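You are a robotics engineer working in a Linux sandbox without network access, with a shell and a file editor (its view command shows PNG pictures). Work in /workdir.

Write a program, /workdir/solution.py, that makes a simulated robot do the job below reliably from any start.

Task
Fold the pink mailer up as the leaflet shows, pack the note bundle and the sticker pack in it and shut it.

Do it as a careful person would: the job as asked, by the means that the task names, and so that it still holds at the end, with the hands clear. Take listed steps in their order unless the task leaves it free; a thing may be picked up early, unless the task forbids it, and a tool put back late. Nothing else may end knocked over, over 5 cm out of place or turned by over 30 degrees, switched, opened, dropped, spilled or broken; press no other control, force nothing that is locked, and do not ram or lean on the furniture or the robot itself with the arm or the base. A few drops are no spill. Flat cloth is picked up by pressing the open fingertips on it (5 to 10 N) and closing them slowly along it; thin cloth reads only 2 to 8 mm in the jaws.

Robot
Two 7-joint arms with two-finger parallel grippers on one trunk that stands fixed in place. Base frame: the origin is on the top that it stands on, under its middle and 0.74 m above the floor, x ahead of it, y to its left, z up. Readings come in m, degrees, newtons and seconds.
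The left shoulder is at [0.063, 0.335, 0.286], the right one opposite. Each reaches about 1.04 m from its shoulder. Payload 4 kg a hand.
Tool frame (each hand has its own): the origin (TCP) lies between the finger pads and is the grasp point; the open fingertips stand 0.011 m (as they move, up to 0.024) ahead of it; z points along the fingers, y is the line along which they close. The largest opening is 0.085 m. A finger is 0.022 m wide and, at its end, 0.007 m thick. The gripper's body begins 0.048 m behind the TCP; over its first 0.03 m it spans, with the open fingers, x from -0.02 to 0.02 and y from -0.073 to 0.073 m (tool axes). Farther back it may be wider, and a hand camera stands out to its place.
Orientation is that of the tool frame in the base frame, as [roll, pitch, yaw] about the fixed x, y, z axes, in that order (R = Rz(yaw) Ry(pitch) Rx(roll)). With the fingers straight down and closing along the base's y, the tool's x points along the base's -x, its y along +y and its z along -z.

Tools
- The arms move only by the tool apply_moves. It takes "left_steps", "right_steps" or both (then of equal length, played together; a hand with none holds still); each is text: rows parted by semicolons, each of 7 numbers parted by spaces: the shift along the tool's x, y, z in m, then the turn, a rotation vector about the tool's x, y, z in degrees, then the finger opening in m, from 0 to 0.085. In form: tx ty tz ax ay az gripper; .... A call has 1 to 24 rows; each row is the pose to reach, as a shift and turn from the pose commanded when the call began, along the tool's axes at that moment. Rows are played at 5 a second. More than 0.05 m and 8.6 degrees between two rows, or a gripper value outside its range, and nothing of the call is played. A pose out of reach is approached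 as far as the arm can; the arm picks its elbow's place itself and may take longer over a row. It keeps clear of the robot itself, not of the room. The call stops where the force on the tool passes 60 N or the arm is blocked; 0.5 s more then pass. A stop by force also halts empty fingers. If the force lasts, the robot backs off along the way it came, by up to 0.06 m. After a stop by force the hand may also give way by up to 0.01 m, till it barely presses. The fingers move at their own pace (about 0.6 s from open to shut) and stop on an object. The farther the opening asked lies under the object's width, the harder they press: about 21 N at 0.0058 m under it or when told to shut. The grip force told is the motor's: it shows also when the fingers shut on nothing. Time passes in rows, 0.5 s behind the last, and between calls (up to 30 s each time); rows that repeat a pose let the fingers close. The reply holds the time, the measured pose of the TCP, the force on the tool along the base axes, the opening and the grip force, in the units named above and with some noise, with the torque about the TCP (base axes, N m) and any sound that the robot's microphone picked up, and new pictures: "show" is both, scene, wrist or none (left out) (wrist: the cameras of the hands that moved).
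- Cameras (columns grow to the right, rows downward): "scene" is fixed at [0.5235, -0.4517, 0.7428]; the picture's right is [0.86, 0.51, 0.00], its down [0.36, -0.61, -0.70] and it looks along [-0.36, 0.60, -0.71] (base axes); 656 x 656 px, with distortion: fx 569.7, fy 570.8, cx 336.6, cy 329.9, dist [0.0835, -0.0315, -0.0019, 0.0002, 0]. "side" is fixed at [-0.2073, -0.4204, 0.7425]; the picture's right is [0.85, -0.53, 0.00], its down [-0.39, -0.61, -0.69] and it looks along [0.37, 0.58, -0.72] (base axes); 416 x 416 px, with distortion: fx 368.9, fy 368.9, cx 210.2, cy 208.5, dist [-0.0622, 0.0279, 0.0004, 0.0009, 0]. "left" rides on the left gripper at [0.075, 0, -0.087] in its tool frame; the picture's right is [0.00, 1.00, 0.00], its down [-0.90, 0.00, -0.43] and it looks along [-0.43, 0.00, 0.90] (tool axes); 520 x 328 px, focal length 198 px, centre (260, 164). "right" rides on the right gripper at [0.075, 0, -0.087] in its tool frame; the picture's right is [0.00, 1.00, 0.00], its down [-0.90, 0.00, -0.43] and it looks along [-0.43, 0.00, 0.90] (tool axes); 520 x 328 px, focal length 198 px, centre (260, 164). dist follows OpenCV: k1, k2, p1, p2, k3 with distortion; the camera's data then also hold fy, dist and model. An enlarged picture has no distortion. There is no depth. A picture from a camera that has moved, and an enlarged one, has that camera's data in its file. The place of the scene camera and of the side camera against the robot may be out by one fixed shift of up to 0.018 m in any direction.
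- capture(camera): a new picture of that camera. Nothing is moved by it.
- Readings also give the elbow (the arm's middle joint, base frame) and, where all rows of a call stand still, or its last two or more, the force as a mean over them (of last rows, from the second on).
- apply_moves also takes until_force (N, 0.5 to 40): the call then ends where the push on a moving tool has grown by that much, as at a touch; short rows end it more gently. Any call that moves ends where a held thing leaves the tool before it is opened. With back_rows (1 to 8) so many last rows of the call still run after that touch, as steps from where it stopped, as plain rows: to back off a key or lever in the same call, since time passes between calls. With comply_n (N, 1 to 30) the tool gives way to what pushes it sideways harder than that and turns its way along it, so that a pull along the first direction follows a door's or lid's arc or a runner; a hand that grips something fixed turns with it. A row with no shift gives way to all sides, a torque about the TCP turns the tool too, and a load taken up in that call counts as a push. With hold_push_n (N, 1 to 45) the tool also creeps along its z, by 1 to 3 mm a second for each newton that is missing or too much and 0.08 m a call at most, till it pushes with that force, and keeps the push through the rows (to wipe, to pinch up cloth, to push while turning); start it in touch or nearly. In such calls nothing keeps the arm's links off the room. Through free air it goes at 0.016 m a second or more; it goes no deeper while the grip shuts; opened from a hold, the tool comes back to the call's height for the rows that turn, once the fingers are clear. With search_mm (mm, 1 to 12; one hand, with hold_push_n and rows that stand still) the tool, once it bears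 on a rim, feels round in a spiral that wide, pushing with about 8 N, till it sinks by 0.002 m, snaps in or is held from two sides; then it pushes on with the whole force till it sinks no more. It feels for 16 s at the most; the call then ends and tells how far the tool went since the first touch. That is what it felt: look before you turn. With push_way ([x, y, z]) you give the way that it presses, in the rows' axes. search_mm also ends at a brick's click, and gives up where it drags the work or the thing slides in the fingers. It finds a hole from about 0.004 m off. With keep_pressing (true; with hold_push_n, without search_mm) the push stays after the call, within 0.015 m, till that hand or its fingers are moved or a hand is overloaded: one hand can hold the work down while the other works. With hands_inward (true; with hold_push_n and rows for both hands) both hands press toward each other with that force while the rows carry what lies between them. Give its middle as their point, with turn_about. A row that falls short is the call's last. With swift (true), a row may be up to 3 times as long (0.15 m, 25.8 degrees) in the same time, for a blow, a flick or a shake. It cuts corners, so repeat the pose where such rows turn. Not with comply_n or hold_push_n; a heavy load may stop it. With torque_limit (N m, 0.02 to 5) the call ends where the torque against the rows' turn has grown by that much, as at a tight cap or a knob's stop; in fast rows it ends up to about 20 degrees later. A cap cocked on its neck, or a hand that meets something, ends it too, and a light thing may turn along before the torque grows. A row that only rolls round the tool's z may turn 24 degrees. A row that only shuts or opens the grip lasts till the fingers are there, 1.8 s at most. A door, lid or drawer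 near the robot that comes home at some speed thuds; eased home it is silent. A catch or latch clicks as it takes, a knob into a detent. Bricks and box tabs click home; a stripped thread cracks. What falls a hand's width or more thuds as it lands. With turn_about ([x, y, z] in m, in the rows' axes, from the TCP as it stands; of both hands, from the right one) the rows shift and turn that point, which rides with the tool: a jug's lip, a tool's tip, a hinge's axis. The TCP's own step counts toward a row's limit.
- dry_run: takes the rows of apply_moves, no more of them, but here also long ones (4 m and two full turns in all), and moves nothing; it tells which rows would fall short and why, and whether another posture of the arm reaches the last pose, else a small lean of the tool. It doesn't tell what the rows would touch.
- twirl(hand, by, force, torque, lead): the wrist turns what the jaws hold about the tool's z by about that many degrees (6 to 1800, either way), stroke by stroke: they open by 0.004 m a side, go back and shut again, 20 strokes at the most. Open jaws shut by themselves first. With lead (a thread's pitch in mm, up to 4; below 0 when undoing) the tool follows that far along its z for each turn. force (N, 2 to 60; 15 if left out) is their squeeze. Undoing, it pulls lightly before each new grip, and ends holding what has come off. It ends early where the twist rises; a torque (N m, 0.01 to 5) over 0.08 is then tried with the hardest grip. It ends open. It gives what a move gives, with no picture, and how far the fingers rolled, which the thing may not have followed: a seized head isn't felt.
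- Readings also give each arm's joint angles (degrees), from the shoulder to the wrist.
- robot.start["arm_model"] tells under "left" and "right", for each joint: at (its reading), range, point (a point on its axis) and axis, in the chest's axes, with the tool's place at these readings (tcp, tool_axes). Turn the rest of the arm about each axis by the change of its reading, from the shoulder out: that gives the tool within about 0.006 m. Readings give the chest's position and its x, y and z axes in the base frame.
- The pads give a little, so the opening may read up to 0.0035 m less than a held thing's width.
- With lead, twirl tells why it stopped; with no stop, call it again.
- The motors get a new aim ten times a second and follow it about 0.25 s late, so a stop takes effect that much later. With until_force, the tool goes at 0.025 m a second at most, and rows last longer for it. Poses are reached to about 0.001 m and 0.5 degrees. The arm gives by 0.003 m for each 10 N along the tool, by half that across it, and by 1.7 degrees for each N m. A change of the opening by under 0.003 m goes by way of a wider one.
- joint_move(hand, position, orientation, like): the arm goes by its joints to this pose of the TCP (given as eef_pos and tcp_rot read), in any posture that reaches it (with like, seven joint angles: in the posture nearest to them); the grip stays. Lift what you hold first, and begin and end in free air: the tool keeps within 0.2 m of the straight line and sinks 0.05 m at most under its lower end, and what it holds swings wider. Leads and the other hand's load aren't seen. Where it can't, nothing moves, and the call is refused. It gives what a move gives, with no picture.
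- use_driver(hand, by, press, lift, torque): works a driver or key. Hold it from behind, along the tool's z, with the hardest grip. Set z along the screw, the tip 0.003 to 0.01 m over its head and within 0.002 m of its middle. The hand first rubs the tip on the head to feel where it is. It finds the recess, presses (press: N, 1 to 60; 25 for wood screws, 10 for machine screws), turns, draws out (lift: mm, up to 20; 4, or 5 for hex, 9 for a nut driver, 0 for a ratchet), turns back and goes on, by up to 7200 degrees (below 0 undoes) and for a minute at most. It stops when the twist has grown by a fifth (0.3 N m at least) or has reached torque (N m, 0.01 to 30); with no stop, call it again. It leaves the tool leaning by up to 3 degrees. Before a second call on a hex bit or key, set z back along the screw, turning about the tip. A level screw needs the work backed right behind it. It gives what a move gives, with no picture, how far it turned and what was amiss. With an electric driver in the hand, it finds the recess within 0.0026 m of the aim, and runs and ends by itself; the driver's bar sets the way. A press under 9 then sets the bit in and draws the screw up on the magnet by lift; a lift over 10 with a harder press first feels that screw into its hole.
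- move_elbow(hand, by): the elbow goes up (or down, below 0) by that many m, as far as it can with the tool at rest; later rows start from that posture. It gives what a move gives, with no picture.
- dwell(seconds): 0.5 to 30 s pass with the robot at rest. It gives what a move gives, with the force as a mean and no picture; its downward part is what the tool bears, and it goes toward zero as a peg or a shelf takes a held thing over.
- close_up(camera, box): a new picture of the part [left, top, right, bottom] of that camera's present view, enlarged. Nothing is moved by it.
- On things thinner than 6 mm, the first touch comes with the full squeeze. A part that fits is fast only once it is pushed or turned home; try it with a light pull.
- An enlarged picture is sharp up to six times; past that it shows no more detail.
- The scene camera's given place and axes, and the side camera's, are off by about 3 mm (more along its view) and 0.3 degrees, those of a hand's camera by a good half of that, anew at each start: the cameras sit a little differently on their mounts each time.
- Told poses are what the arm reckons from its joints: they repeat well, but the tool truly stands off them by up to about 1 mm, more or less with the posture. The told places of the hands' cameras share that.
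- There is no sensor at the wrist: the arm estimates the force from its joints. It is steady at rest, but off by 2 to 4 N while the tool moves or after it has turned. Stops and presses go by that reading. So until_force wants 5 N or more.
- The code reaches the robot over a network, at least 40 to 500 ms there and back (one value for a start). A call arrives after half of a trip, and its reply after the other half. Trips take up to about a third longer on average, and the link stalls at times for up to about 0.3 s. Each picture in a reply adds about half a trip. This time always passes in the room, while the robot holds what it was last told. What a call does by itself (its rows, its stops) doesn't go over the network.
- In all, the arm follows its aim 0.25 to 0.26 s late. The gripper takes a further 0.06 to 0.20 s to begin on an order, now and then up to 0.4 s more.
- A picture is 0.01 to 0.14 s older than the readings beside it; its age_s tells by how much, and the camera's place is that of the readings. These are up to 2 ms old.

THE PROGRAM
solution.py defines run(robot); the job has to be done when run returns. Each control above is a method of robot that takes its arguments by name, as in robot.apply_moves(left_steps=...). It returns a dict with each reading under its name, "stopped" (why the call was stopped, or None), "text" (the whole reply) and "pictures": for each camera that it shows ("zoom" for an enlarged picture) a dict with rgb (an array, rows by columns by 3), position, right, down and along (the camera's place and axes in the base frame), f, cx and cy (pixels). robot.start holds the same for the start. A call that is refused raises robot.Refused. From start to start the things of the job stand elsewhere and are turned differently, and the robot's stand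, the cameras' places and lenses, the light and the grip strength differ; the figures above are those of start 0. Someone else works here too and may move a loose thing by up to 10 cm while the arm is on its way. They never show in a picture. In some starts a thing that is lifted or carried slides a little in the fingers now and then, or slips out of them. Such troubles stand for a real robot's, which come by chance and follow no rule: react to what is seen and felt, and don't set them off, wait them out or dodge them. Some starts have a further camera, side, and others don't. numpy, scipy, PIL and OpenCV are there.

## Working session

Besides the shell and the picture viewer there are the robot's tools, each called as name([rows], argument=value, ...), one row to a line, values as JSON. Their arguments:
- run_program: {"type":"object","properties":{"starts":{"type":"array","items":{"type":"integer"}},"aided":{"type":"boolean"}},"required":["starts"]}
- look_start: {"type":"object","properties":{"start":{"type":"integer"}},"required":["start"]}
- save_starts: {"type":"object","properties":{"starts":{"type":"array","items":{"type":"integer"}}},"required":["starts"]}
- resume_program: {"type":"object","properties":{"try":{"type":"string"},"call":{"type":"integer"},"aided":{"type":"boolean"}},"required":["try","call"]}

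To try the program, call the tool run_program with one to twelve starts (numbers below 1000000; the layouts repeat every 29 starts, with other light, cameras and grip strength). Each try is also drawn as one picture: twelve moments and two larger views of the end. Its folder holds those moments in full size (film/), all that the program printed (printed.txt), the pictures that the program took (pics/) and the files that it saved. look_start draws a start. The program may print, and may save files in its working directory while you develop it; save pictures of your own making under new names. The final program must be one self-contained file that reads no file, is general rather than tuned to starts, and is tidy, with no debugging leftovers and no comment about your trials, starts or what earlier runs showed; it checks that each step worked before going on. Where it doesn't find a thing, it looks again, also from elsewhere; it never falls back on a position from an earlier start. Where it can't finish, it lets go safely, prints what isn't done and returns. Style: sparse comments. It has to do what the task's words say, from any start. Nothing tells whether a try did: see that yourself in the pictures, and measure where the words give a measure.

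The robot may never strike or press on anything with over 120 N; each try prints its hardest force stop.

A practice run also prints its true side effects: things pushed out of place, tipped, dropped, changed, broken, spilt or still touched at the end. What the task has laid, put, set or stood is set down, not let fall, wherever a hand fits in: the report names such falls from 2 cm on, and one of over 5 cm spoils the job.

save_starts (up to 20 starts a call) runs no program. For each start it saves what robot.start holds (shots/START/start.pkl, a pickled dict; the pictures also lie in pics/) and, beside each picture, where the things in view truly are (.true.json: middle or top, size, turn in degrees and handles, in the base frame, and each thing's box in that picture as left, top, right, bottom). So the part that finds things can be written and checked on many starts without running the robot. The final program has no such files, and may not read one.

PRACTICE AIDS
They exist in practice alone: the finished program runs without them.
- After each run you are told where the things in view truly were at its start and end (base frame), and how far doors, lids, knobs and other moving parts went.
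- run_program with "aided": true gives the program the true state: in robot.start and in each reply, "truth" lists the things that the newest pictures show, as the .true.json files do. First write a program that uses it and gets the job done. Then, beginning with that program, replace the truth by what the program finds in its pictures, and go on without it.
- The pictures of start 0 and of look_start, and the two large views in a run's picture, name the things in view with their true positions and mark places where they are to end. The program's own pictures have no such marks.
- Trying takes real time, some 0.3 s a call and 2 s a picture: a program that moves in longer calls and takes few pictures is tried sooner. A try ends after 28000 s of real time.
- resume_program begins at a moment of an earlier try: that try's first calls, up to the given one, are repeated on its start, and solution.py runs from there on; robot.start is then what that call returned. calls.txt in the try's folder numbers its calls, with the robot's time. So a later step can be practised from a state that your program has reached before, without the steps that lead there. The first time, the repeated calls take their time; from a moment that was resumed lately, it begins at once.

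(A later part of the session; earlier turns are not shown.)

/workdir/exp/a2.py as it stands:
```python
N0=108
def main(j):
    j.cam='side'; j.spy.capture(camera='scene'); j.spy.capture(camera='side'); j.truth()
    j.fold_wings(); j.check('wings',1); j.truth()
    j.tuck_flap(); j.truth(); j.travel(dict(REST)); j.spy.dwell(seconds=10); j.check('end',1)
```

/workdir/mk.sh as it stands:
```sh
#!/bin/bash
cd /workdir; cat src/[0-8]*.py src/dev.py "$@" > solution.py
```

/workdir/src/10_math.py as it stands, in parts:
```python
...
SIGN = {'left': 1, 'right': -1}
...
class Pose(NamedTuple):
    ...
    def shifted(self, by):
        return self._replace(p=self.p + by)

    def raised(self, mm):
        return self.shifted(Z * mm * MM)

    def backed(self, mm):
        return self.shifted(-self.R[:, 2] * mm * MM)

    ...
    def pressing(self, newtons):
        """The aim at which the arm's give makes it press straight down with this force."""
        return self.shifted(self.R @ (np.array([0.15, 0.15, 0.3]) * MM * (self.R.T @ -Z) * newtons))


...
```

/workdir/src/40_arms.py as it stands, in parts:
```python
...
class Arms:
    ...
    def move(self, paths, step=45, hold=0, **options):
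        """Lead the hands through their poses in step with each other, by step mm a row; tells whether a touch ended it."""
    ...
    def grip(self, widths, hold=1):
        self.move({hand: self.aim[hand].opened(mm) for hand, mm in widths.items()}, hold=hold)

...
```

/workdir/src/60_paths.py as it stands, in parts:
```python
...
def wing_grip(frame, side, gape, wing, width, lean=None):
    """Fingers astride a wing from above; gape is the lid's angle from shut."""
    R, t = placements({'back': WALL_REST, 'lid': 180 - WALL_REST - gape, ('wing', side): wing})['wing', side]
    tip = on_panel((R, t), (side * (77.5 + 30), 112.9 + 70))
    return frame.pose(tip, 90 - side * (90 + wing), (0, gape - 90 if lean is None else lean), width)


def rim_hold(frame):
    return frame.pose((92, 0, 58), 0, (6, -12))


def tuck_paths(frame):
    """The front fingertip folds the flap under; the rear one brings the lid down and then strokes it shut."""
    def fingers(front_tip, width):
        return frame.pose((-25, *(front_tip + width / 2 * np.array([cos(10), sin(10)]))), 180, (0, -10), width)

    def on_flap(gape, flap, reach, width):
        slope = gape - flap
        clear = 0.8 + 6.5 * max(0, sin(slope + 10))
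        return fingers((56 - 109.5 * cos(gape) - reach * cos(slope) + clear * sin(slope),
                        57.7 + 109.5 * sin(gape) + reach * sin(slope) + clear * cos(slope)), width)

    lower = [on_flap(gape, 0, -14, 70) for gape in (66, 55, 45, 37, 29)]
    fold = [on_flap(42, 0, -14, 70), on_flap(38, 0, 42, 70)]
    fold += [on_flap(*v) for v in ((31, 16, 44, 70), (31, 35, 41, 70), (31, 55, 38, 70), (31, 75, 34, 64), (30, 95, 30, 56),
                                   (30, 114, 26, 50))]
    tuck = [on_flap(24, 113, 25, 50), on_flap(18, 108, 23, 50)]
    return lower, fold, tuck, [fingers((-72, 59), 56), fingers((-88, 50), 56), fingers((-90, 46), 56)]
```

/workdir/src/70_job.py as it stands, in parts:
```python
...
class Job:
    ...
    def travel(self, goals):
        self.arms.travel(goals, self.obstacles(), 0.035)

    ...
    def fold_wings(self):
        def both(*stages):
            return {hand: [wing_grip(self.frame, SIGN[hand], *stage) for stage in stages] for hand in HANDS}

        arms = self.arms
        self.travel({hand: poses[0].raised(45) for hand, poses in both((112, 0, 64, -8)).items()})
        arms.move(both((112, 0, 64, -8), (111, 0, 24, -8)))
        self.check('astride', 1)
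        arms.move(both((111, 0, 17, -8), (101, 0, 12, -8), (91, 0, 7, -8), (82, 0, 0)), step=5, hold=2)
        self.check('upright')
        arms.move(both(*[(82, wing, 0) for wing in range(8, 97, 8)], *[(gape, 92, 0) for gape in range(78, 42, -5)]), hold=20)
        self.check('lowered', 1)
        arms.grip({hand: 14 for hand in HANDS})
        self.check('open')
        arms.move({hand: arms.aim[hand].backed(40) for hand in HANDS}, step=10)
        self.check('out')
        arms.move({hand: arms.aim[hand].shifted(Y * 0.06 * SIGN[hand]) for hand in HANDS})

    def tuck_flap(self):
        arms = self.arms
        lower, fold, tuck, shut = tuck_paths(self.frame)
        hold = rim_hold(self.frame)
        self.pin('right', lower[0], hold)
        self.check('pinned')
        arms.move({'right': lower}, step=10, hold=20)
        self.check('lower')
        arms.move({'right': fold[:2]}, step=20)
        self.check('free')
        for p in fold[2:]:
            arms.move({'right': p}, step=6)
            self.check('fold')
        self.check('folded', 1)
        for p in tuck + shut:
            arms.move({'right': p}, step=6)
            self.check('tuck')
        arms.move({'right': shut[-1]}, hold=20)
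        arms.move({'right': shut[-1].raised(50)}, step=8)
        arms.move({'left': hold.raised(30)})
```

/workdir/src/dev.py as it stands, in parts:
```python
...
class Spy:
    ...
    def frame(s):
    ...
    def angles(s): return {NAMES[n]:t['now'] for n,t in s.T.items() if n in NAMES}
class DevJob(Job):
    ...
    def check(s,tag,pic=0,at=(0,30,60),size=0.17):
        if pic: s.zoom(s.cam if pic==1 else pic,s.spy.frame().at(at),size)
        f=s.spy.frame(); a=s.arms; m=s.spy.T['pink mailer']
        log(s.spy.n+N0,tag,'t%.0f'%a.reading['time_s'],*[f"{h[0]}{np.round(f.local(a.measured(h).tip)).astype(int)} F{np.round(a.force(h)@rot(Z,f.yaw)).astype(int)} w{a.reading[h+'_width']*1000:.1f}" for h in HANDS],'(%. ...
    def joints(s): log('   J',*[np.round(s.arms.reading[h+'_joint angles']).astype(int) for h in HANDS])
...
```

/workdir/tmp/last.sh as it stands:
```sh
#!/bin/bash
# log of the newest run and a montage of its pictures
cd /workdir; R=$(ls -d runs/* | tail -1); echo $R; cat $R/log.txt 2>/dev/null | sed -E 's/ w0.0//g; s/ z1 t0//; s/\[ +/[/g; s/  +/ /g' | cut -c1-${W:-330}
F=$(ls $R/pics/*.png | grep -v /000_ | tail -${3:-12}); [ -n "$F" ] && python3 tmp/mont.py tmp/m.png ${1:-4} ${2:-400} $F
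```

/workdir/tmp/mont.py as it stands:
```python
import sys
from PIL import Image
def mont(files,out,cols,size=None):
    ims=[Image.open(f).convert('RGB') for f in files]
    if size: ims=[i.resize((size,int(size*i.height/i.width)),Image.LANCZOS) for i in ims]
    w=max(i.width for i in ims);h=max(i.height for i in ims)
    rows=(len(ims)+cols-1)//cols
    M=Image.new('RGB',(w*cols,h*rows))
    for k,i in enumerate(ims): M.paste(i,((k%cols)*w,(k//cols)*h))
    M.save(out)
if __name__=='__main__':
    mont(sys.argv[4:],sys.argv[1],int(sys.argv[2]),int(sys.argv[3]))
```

```bash
cd /workdir && W=250 tmp/last.sh 3 500 5 | sed -E 's/ [bfior]e?[-+]=(8[3-9]|9[0-7])//g'
```

```text
runs/034_start24
 J [130 6 78 131 -14 54 -129] [88 3 26 130 -11 51 -148]
114 astride t265 l[105 98 123] F[-1 -1 -1] w24.4 r[-109 93 123] F[0 1 0] w24.0 (233 -1 84.7) lid=-22 flap=16
115 upright t269 l[104 49 127] F[-3 1 0] w2.0 r[-109 49 128] F[0 2 3] w2.0 (221 2 85.7 z2 t0) lid=11 flap=16
118 lowered t279 l[77 -10 84] F[-1 2 2] w2.0 r[-76 -13 84] F[0 -3 3] w2.0 (222 -0 85.0) w-=93 lid=50 w+=91 flap=10
119 open t281 l[76 -10 83] F[1 1 0] w14.0 r[-76 -11 84] F[0 0 0] w14.0 (223 1 85.3) w-=84 w+=85
120 out t282 l[77 21 111] F[0 2 -2] w14.0 r[-75 19 111] F[-1 0 1] w14.0 (283 -5 85.3 z14 t14) w-=85 lid=21 w+=83
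122 wings t284 l[118 4 111] F[-2 0 -1] w14.0 r[-154 -2 111] F[1 -1 1] w14.0 (265 15 86.7) w-=41 w+=38
 J [78 39 64 125 -51 61 -68] [85 22 36 112 -24 58 -130]
124 pinned t289 l[2 -48 50] F[-2 1 0] r[-101 31 154] F[1 0 1] w70.4 (222 98 98.3) front=87 w-=55 lid=24 flap=16
126 lower t296 l[2 -48 50] F[-2 0 -1] r[-111 -16 114] F[-1 2 1] w70.4 (222 98 98.3) front=87 w-=55 lid=24
127 free t298 l[2 -48 50] F[-2 -1 -1] r[-118 -50 161] F[-1 2 0] w70.4 (222 98 98.3) front=87 w-=55 lid=24 w+=62
128 fold t300 l[2 -48 50] F[-3 0 -1] r[-122 -69 134] F[-1 0 0] w70.4 (222 98 98.3) front=87 w-=55 lid=24 w+=62
129 fold t301 l[2 -48 50] F[-2 0 -1] r[-122 -69 118] F[0 0 -1] w70.4 (222 98 98.3) front=87 w-=55 lid=24 w+=62
130 fold t303 l[2 -48 50] F[-2 0 -1] r[-121 -63 104] F[0 0 0] w70.4 (222 98 98.3) front=87 w-=55 lid=24 w+=62
131 fold t304 l[2 -48 50] F[-2 0 -1] r[-119 -55 96] F[0 0 2] w64.4 (222 98 98.3) front=87 w-=55 lid=24 w+=62
132 fold t305 l[2 -48 50] F[-2 -1 -1] r[-118 -49 90] F[1 1 1] w56.0 (222 98 98.3) front=87 w-=55 lid=24 w+=62
133 fold t306 l[2 -48 50] F[-2 -1 -1] r[-117 -42 91] F[1 0 0] w50.0 (222 98 98.3) front=87 w-=55 lid=24 w+=62
134 folded t306 l[2 -48 50] F[-2 -1 -1] r[-117 -42 91] F[1 0 0] w50.0 (222 98 98.3) front=87 w-=55 lid=24 w+=62
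135 tuck t308 l[2 -48 50] F[-2 -1 -1] r[-117 -45 80] F[-1 -1 -1] w50.0 (222 98 98.3) front=87 w-=55 lid=24
136 tuck t309 l[2 -48 50] F[-1 -1 -1] r[-117 -49 74] F[-1 -2 2] w50.4 (222 98 98.3) front=87 w-=56 lid=26
137 tuck t311 l[2 -48 50] F[0 0 -1] r[-121 -69 63] F[-1 0 1] w56.4 (223 98 98.0) front=87 w-=55 lid=24 w+=61
138 tuck t312 l[2 -48 50] F[0 0 -1] r[-124 -85 54] F[0 0 1] w56.4 (223 98 98.0) back=87 front=87 lid=24 w+=61
139 tuck t313 l[2 -48 50] F[0 0 -1] r[-125 -86 50] F[0 1 2] w56.4 (223 98 98.0) back=87 front=87 lid=24 w+=61
 J [120 23 108 125 -24 64 -90] [81 -1 44 124 0 57 -126]
145 end t323 l[65 -58 201] F[-1 -1 -1] r[-272 -12 199] F[-1 -1 0] (223 98 97.8) back=87 front=87 w-=55 lid=24 w+=61 flap=16
```

View /workdir/tmp/m.png

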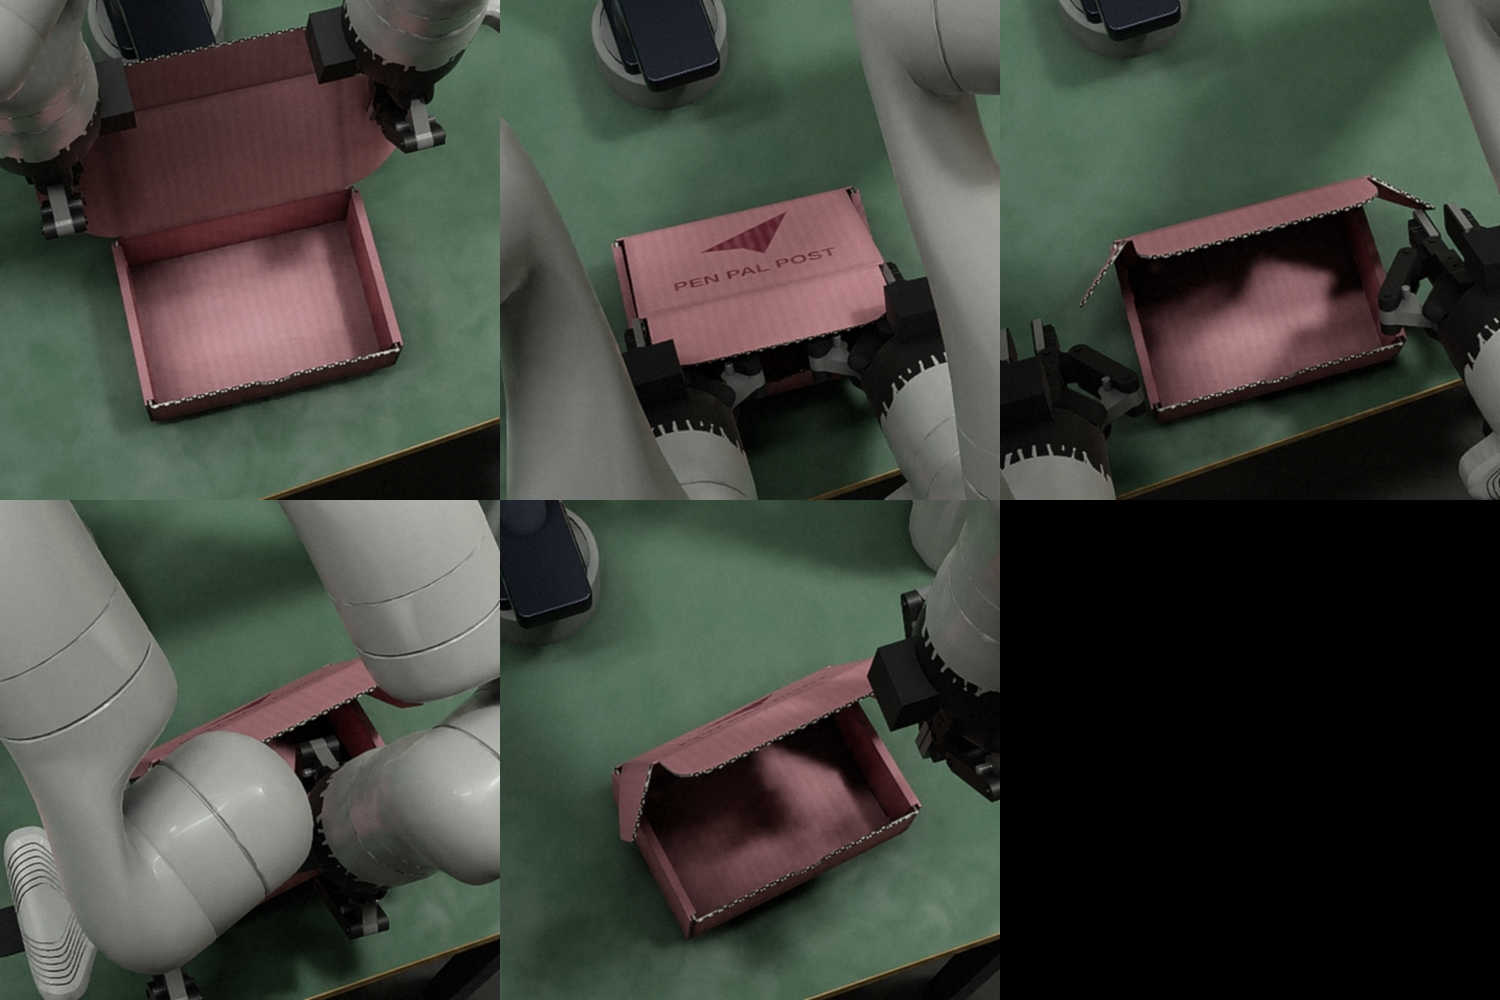

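```bash
cd /workdir && python3 - <<'EOF'
p='src/60_paths.py'; s=open(p).read()
s=s.replace("(side * (77.5 + 30), 112.9 + 70))\n","(side * (77.5 + 29), 112.9 + 71)) + Y * max(0, gape - 82) / 4\n")
s=s.replace("for gape in (66, 55, 45, 37, 29)]","for gape in (56, 48, 41, 35, 28)]").replace("[on_flap(42, 0, -14, 70), on_flap(38, 0, 42, 70)]","[on_flap(36, 0, -14, 70), on_flap(36, 0, 0, 70), on_flap(36, 14, 42, 70)]")
open(p,'w').write(s)
p='src/70_job.py'; s=open(p).read()
a=s.index("        arms.move(both(*[(82, wing"); b=s.index("        for p in fold[2:]")
s=s[:a]+'''        arms.move(both(*[(82, wing, 0) for wing in range(8, 97, 8)], *[(gape, 92, 0) for gape in range(80, 39, -5)]))
        self.check('lowered')
        self.angles.update({'lid': 50, 'back': 90, 'flap': 16, ('wing', 1): 90, ('wing', -1): 90})

    def leave_wing(self, hand):
        self.arms.grip({hand: 28})
        out = self.arms.aim[hand].backed(40)
        self.arms.move({hand: [out, out.shifted(Y * 0.075 * SIGN[hand])]}, step=20)

    def tuck_flap(self):
        arms = self.arms
        lower, fold, tuck, shut = tuck_paths(self.frame)
        hold = rim_hold(self.frame)
        self.leave_wing('right')
        self.check('out')
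        self.travel({'right': lower[0]})
        arms.move({'right': lower[:3]}, step=8)
        self.check('top', 1)
        self.leave_wing('left')
        self.check('out')
        arms.move({'right': lower[3:]}, step=8)
        self.angles['lid'] = 62
        self.check('lower', 1)
        self.travel({'left': hold.raised(12)})
        arms.move({'left': hold.pressing(26)}, step=6)
        self.check('pinned')
        arms.move({'right': fold[:2]}, step=10)
        self.check('free')
'''+s[b:]
s=s.replace("self.check('astride', 1)","self.check('astride')")
open(p,'w').write(s)
p='src/dev.py'; s=open(p).read()
s=s.replace("        f=s.spy.frame(); a=s.arms; m=","        f=s.spy.frame(); a=s.arms; HIDE=lambda n,t: abs(t.get('now',0))<1.5 or (abs(t['now']-90)<6.5 and any(w in n for w in ('ear','outer','inner','wall top'))); m=").replace("if abs(t.get('now',0))>1.5","if not HIDE(n,t)")
open(p,'w').write(s)
EOF
sed -i "s/j.check('wings',1); j.truth()//" exp/a2.py; ./mk.sh exp/a2.py
```

```text
(no output)
```

resume_program(try="033_start24", call=108, aided=true)

```text
start 24: the program ran to its end; ended at 336 s after 39 calls; force stops 0; side effects: none; picture: runs/035_start24/film.png
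truly, at the start (base frame, m): pink mailer middle [0.201, -0.034, 0.001], turned 87.0 degrees; note bundle middle [0.236, -0.314, 0.009], turned 73.0 degrees; pink mailer inside top [0.197, -0.034, 0.002], turned 87.0 degrees; sticker pack middle [0.2, 0.343, 0.009], turned -81.0 degrees; pink mailer right front ear middle [0.289, 0.07, 0.001], turned to -0.0 degrees (shut 90.0, open 0.0); pink mailer front wall middle [0.285, -0.038, 0.001], turned to 0.0 degrees (shut 90.0, open 0.0); pink mailer right inner wall middle [0.21, 0.141, 0.001], turned to 0.0 degrees (shut 90.0, open 0.0); pink mailer right wall top middle [0.208, 0.111, 0.001], turned to 0.0 degrees (shut 90.0, open 0.0); pink mailer right outer wall middle [0.207, 0.08, 0.001], turned to -0.0 degrees (shut 90.0, open 0.0); pink mailer left front ear middle [0.279, -0.146, 0.001], turned to -0.0 degrees (shut 90.0, open 0.0); pink mailer left inner wall middle [0.193, -0.21, 0.001], turned to 0.0 degrees (shut 90.0, open 0.0); pink mailer left wall top middle [0.194, -0.179, 0.001], turned to 0.0 degrees (shut 90.0, open 0.0); pink mailer left outer wall middle [0.196, -0.149, 0.001], turned to -0.0 degrees (shut 90.0, open 0.0); pink mailer right back ear middle [0.124, 0.078, 0.001], turned to 0.0 degrees (shut 90.0, open 0.0); pink mailer back wall middle [0.117, -0.03, 0.001], turned to -0.0 degrees (shut 90.0, open 0.0)
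truly, at the end (base frame, m): pink mailer middle [0.223, 0.001, 0.001], turned 86.0 degrees; note bundle middle [0.236, -0.314, 0.009], turned 73.0 degrees; sticker pack middle [0.236, 0.359, 0.009], turned -26.0 degrees; pink mailer right wall top middle [0.228, 0.084, 0.058], turned to 89.4 degrees (shut 90.0, open 0.0); pink mailer left wall top middle [0.217, -0.083, 0.058], turned to 95.0 degrees (shut 90.0, open 0.0); pink mailer right lid wing middle [0.23, 0.079, 0.055], turned to 88.2 degrees (shut 90.0, open 0.0); pink mailer left lid wing middle [0.219, -0.077, 0.055], turned to 88.2 degrees (shut 90.0, open 0.0); pink mailer right front ear middle [0.261, 0.082, 0.029], turned to 89.5 degrees (shut 90.0, open 0.0); pink mailer right outer wall middle [0.229, 0.087, 0.03], turned to 89.5 degrees (shut 90.0, open 0.0); pink mailer tuck flap middle [0.294, -0.004, 0.09], turned to 20.8 degrees (shut 90.0, open 0.0); pink mailer right inner wall middle [0.228, 0.082, 0.03], turned to 90.2 degrees (shut 90.0, open 0.0); pink mailer left outer wall middle [0.217, -0.085, 0.03], turned to 89.5 degrees (shut 90.0, open 0.0); pink mailer left inner wall middle [0.217, -0.08, 0.03], turned to 84.6 degrees (shut 90.0, open 0.0); pink mailer lid middle [0.217, 0.001, 0.075], turned to 74.5 degrees (shut 90.0, open 0.0); pink mailer front wall middle [0.28, -0.003, 0.029], turned to 86.9 degrees (shut 90.0, open 0.0); pink mailer back wall middle [0.166, 0.005, 0.03], turned to 87.7 degrees (shut 90.0, open 0.0)
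truly, parts that move: pink mailer right front ear turns from 90 (shut) to 0 (open) degrees: -0 at the start, -0 to 90 on the way, 89.5 at the end; pink mailer front wall turns from 90 (shut) to 0 (open) degrees: 0 at the start, 0 to 87 on the way, 86.9 at the end; pink mailer right inner wall turns from 90 (shut) to 0 (open) degrees: 0 at the start, 0 to 90.2 on the way, 90.2 at the end; pink mailer right wall top turns from 90 (shut) to 0 (open) degrees: 0 at the start, 0 to 89.4 on the way, 89.4 at the end; pink mailer right outer wall turns from 90 (shut) to 0 (open) degrees: -0 at the start, -0 to 90.4 on the way, 89.5 at the end; pink mailer left front ear turns from 90 (shut) to 0 (open) degrees: -0 at the start, -0 to 89.5 on the way, 89.5 at the end; pink mailer left inner wall turns from 90 (shut) to 0 (open) degrees: 0 at the start, 0 to 84.6 on the way, 84.6 at the end; pink mailer left wall top turns from 90 (shut) to 0 (open) degrees: 0 at the start, 0 to 95.3 on the way, 95 at the end
```

```bash
cd /workdir && W=250 tmp/last.sh 4 400 4
```

```text
runs/035_start24
 J [114 2 56 131 -11 53 -137] [56 3 -10 129 -9 51 -154]
112 astride t266 l[108 93 123] F[-1 -1 -1] w24.0 r[-105 98 124] F[0 0 -1] w23.6 (225 1 87.4) back=87 lid=-21 flap=16
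113 upright t270 l[107 49 129] F[-2 2 3] w2.0 r[-105 49 127] F[-3 1 2] w2.0 (220 -0 86.3) lid=12 flap=16
114 lowered t275 l[76 -15 81] F[0 -2 2] w2.0 r[-77 -12 82] F[-2 -1 5] w2.0 (222 2 86.7) w-=92 lid=53 w+=93 flap=8
116 out t278 l[76 -15 81] F[-1 1 1] w2.0 r[-151 -52 107] F[0 1 0] w28.0 (220 1 86.0) front=87 w-=88 lid=53 w+=92 flap=12
 J [46 53 23 93 -32 90 -1] [58 17 -3 117 -11 50 -148]
120 top t284 l[76 -15 81] F[-1 1 1] w2.0 r[-26 24 131] F[0 -1 1] w70.4 (220 1 85.9) back=87 front=87 w-=88 lid=53 w+=92 flap=12
122 out t288 l[152 -41 107] F[-1 2 -1] w28.0 r[-26 24 131] F[0 -1 1] w70.4 (220 1 86.1) back=87 w-=88 lid=52 w+=88 flap=15
124 lower t290 l[151 -39 107] F[-2 2 0] w28.0 r[-25 12 114] F[-1 0 2] w70.4 (222 0 86.1) back=87 front=87 w-=88 lid=64 w+=88 flap=15
 J [82 32 56 130 -49 52 -77] [54 23 -2 117 -11 46 -142]
126 pinned t296 l[91 5 58] F[0 2 19] r[-25 12 114] F[-1 1 2] w70.4 (222 0 86.0) back=87 w-=88 lid=64 w+=89 flap=15
127 free t297 l[91 5 58] F[-1 2 19] r[-25 9 133] F[-1 -2 1] w70.4 (222 0 86.2) back=87 front=87 w-=88 lid=56 w+=89 flap=15
128 fold t300 l[91 5 58] F[-1 2 18] r[-26 -32 148] F[-1 -1 0] w70.4 (222 0 86.2) back=87 front=87 w-=88 lid=56 w+=89 flap=17
129 fold t301 l[91 5 58] F[-1 2 18] r[-26 -41 136] F[0 0 0] w70.4 (222 0 86.3) back=87 front=87 w-=88 lid=58 w+=89 flap=26
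130 fold t302 l[91 5 58] F[-1 1 18] r[-25 -41 119] F[-1 -1 1] w70.4 (222 0 86.0) back=87 front=87 w-=88 lid=63 w+=89 flap=30
131 fold t304 l[91 5 58] F[-1 2 18] r[-25 -34 107] F[-1 -1 1] w70.4 (222 0 85.9) front=87 w-=88 lid=69 w+=89 flap=31
132 fold t305 l[91 5 58] F[-1 1 18] r[-26 -28 98] F[-1 -1 2] w64.4 (222 0 85.9) front=87 w-=88 lid=74 w+=89 flap=27
133 fold t306 l[91 5 58] F[-1 1 18] r[-25 -21 91] F[-1 -1 2] w56.8 (222 0 85.9) front=87 w-=88 lid=78 w+=89 flap=23
134 fold t307 l[91 5 58] F[-1 1 18] r[-25 -14 92] F[-1 0 1] w50.8 (222 0 85.9) front=87 w-=88 lid=78 w+=89 flap=21
135 folded t307 l[91 5 58] F[-1 1 18] r[-25 -14 92] F[-1 0 1] w50.8 (222 0 85.9) front=87 w-=88 lid=78 w+=89 flap=21
136 tuck t308 l[91 5 58] F[-1 1 18] r[-26 -17 82] F[0 -1 1] w50.4 (222 0 85.9) front=87 w-=89 lid=83 w+=89 flap=21
137 tuck t310 l[91 5 58] F[0 1 18] r[-25 -21 73] F[-2 1 1] w50.4 (222 0 85.9) front=87 w-=89 lid=88 w+=89 flap=21
138 tuck t312 l[91 5 58] F[0 1 18] r[-26 -41 64] F[0 1 2] w56.4 (222 0 85.9) front=87 w-=89 lid=90 w+=89 flap=21
139 tuck t313 l[91 5 58] F[1 1 18] r[-25 -56 57] F[-2 2 3] w56.8 (222 0 85.9) front=87 w-=88 lid=91 w+=89 flap=20
140 tuck t314 l[91 5 58] F[0 1 18] r[-25 -56 56] F[-3 4 12] w57.6 (222 0 86.2) front=87 w-=88 lid=91 w+=89 flap=21
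 >> 34 ['stopped in row 3 (right hand): the held thing left the tool; the commanded pose is now the measured one']
 J [129 11 106 125 -13 59 -106] [42 0 6 124 0 56 -127]
147 end t325 l[171 -35 199] F[-2 0 0] r[-168 -58 200] F[0 -1 1] (223 1 86.0) w-=88 w+=88 flap=21
```

View /workdir/tmp/m.png

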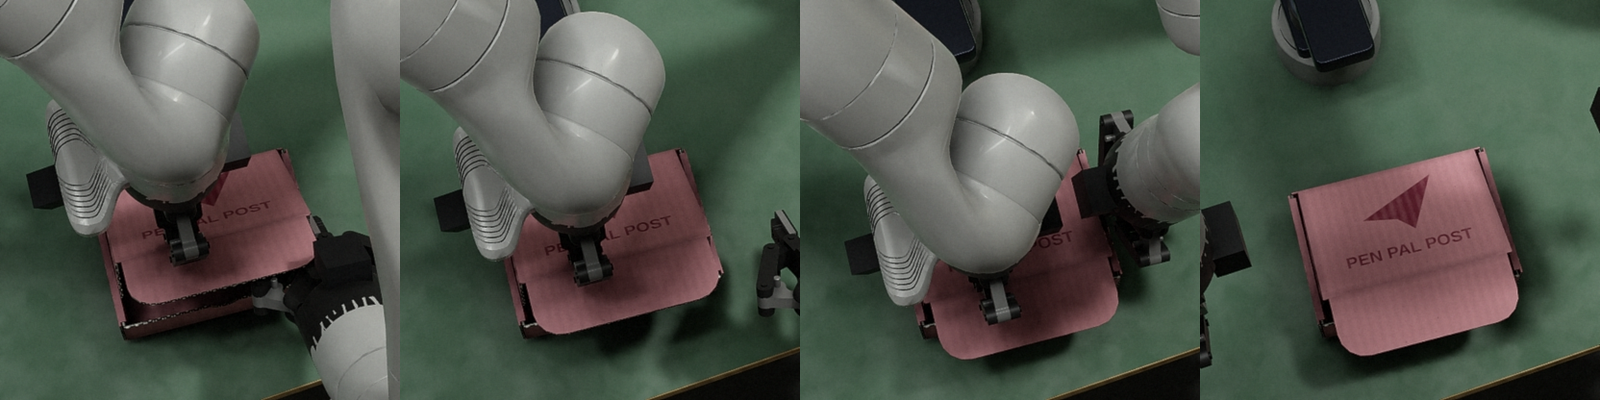

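```bash
cd /workdir && ls && wc -l src/*.py exp/*.py && cat mk.sh
```

```text
exp
mk.sh
old
pics
runs
shots
solution.py
src
start0
tmp
  112 src/10_math.py
   81 src/20_body.py
   77 src/30_card.py
  169 src/40_arms.py
  147 src/60_paths.py
  178 src/70_job.py
   56 src/dev.py
    8 exp/a1.py
    5 exp/a2.py
    4 exp/a3.py
   10 exp/a4.py
    1 exp/n.py
  848 total
#!/bin/bash
cd /workdir; cat src/[0-8]*.py src/dev.py "$@" > solution.py
```

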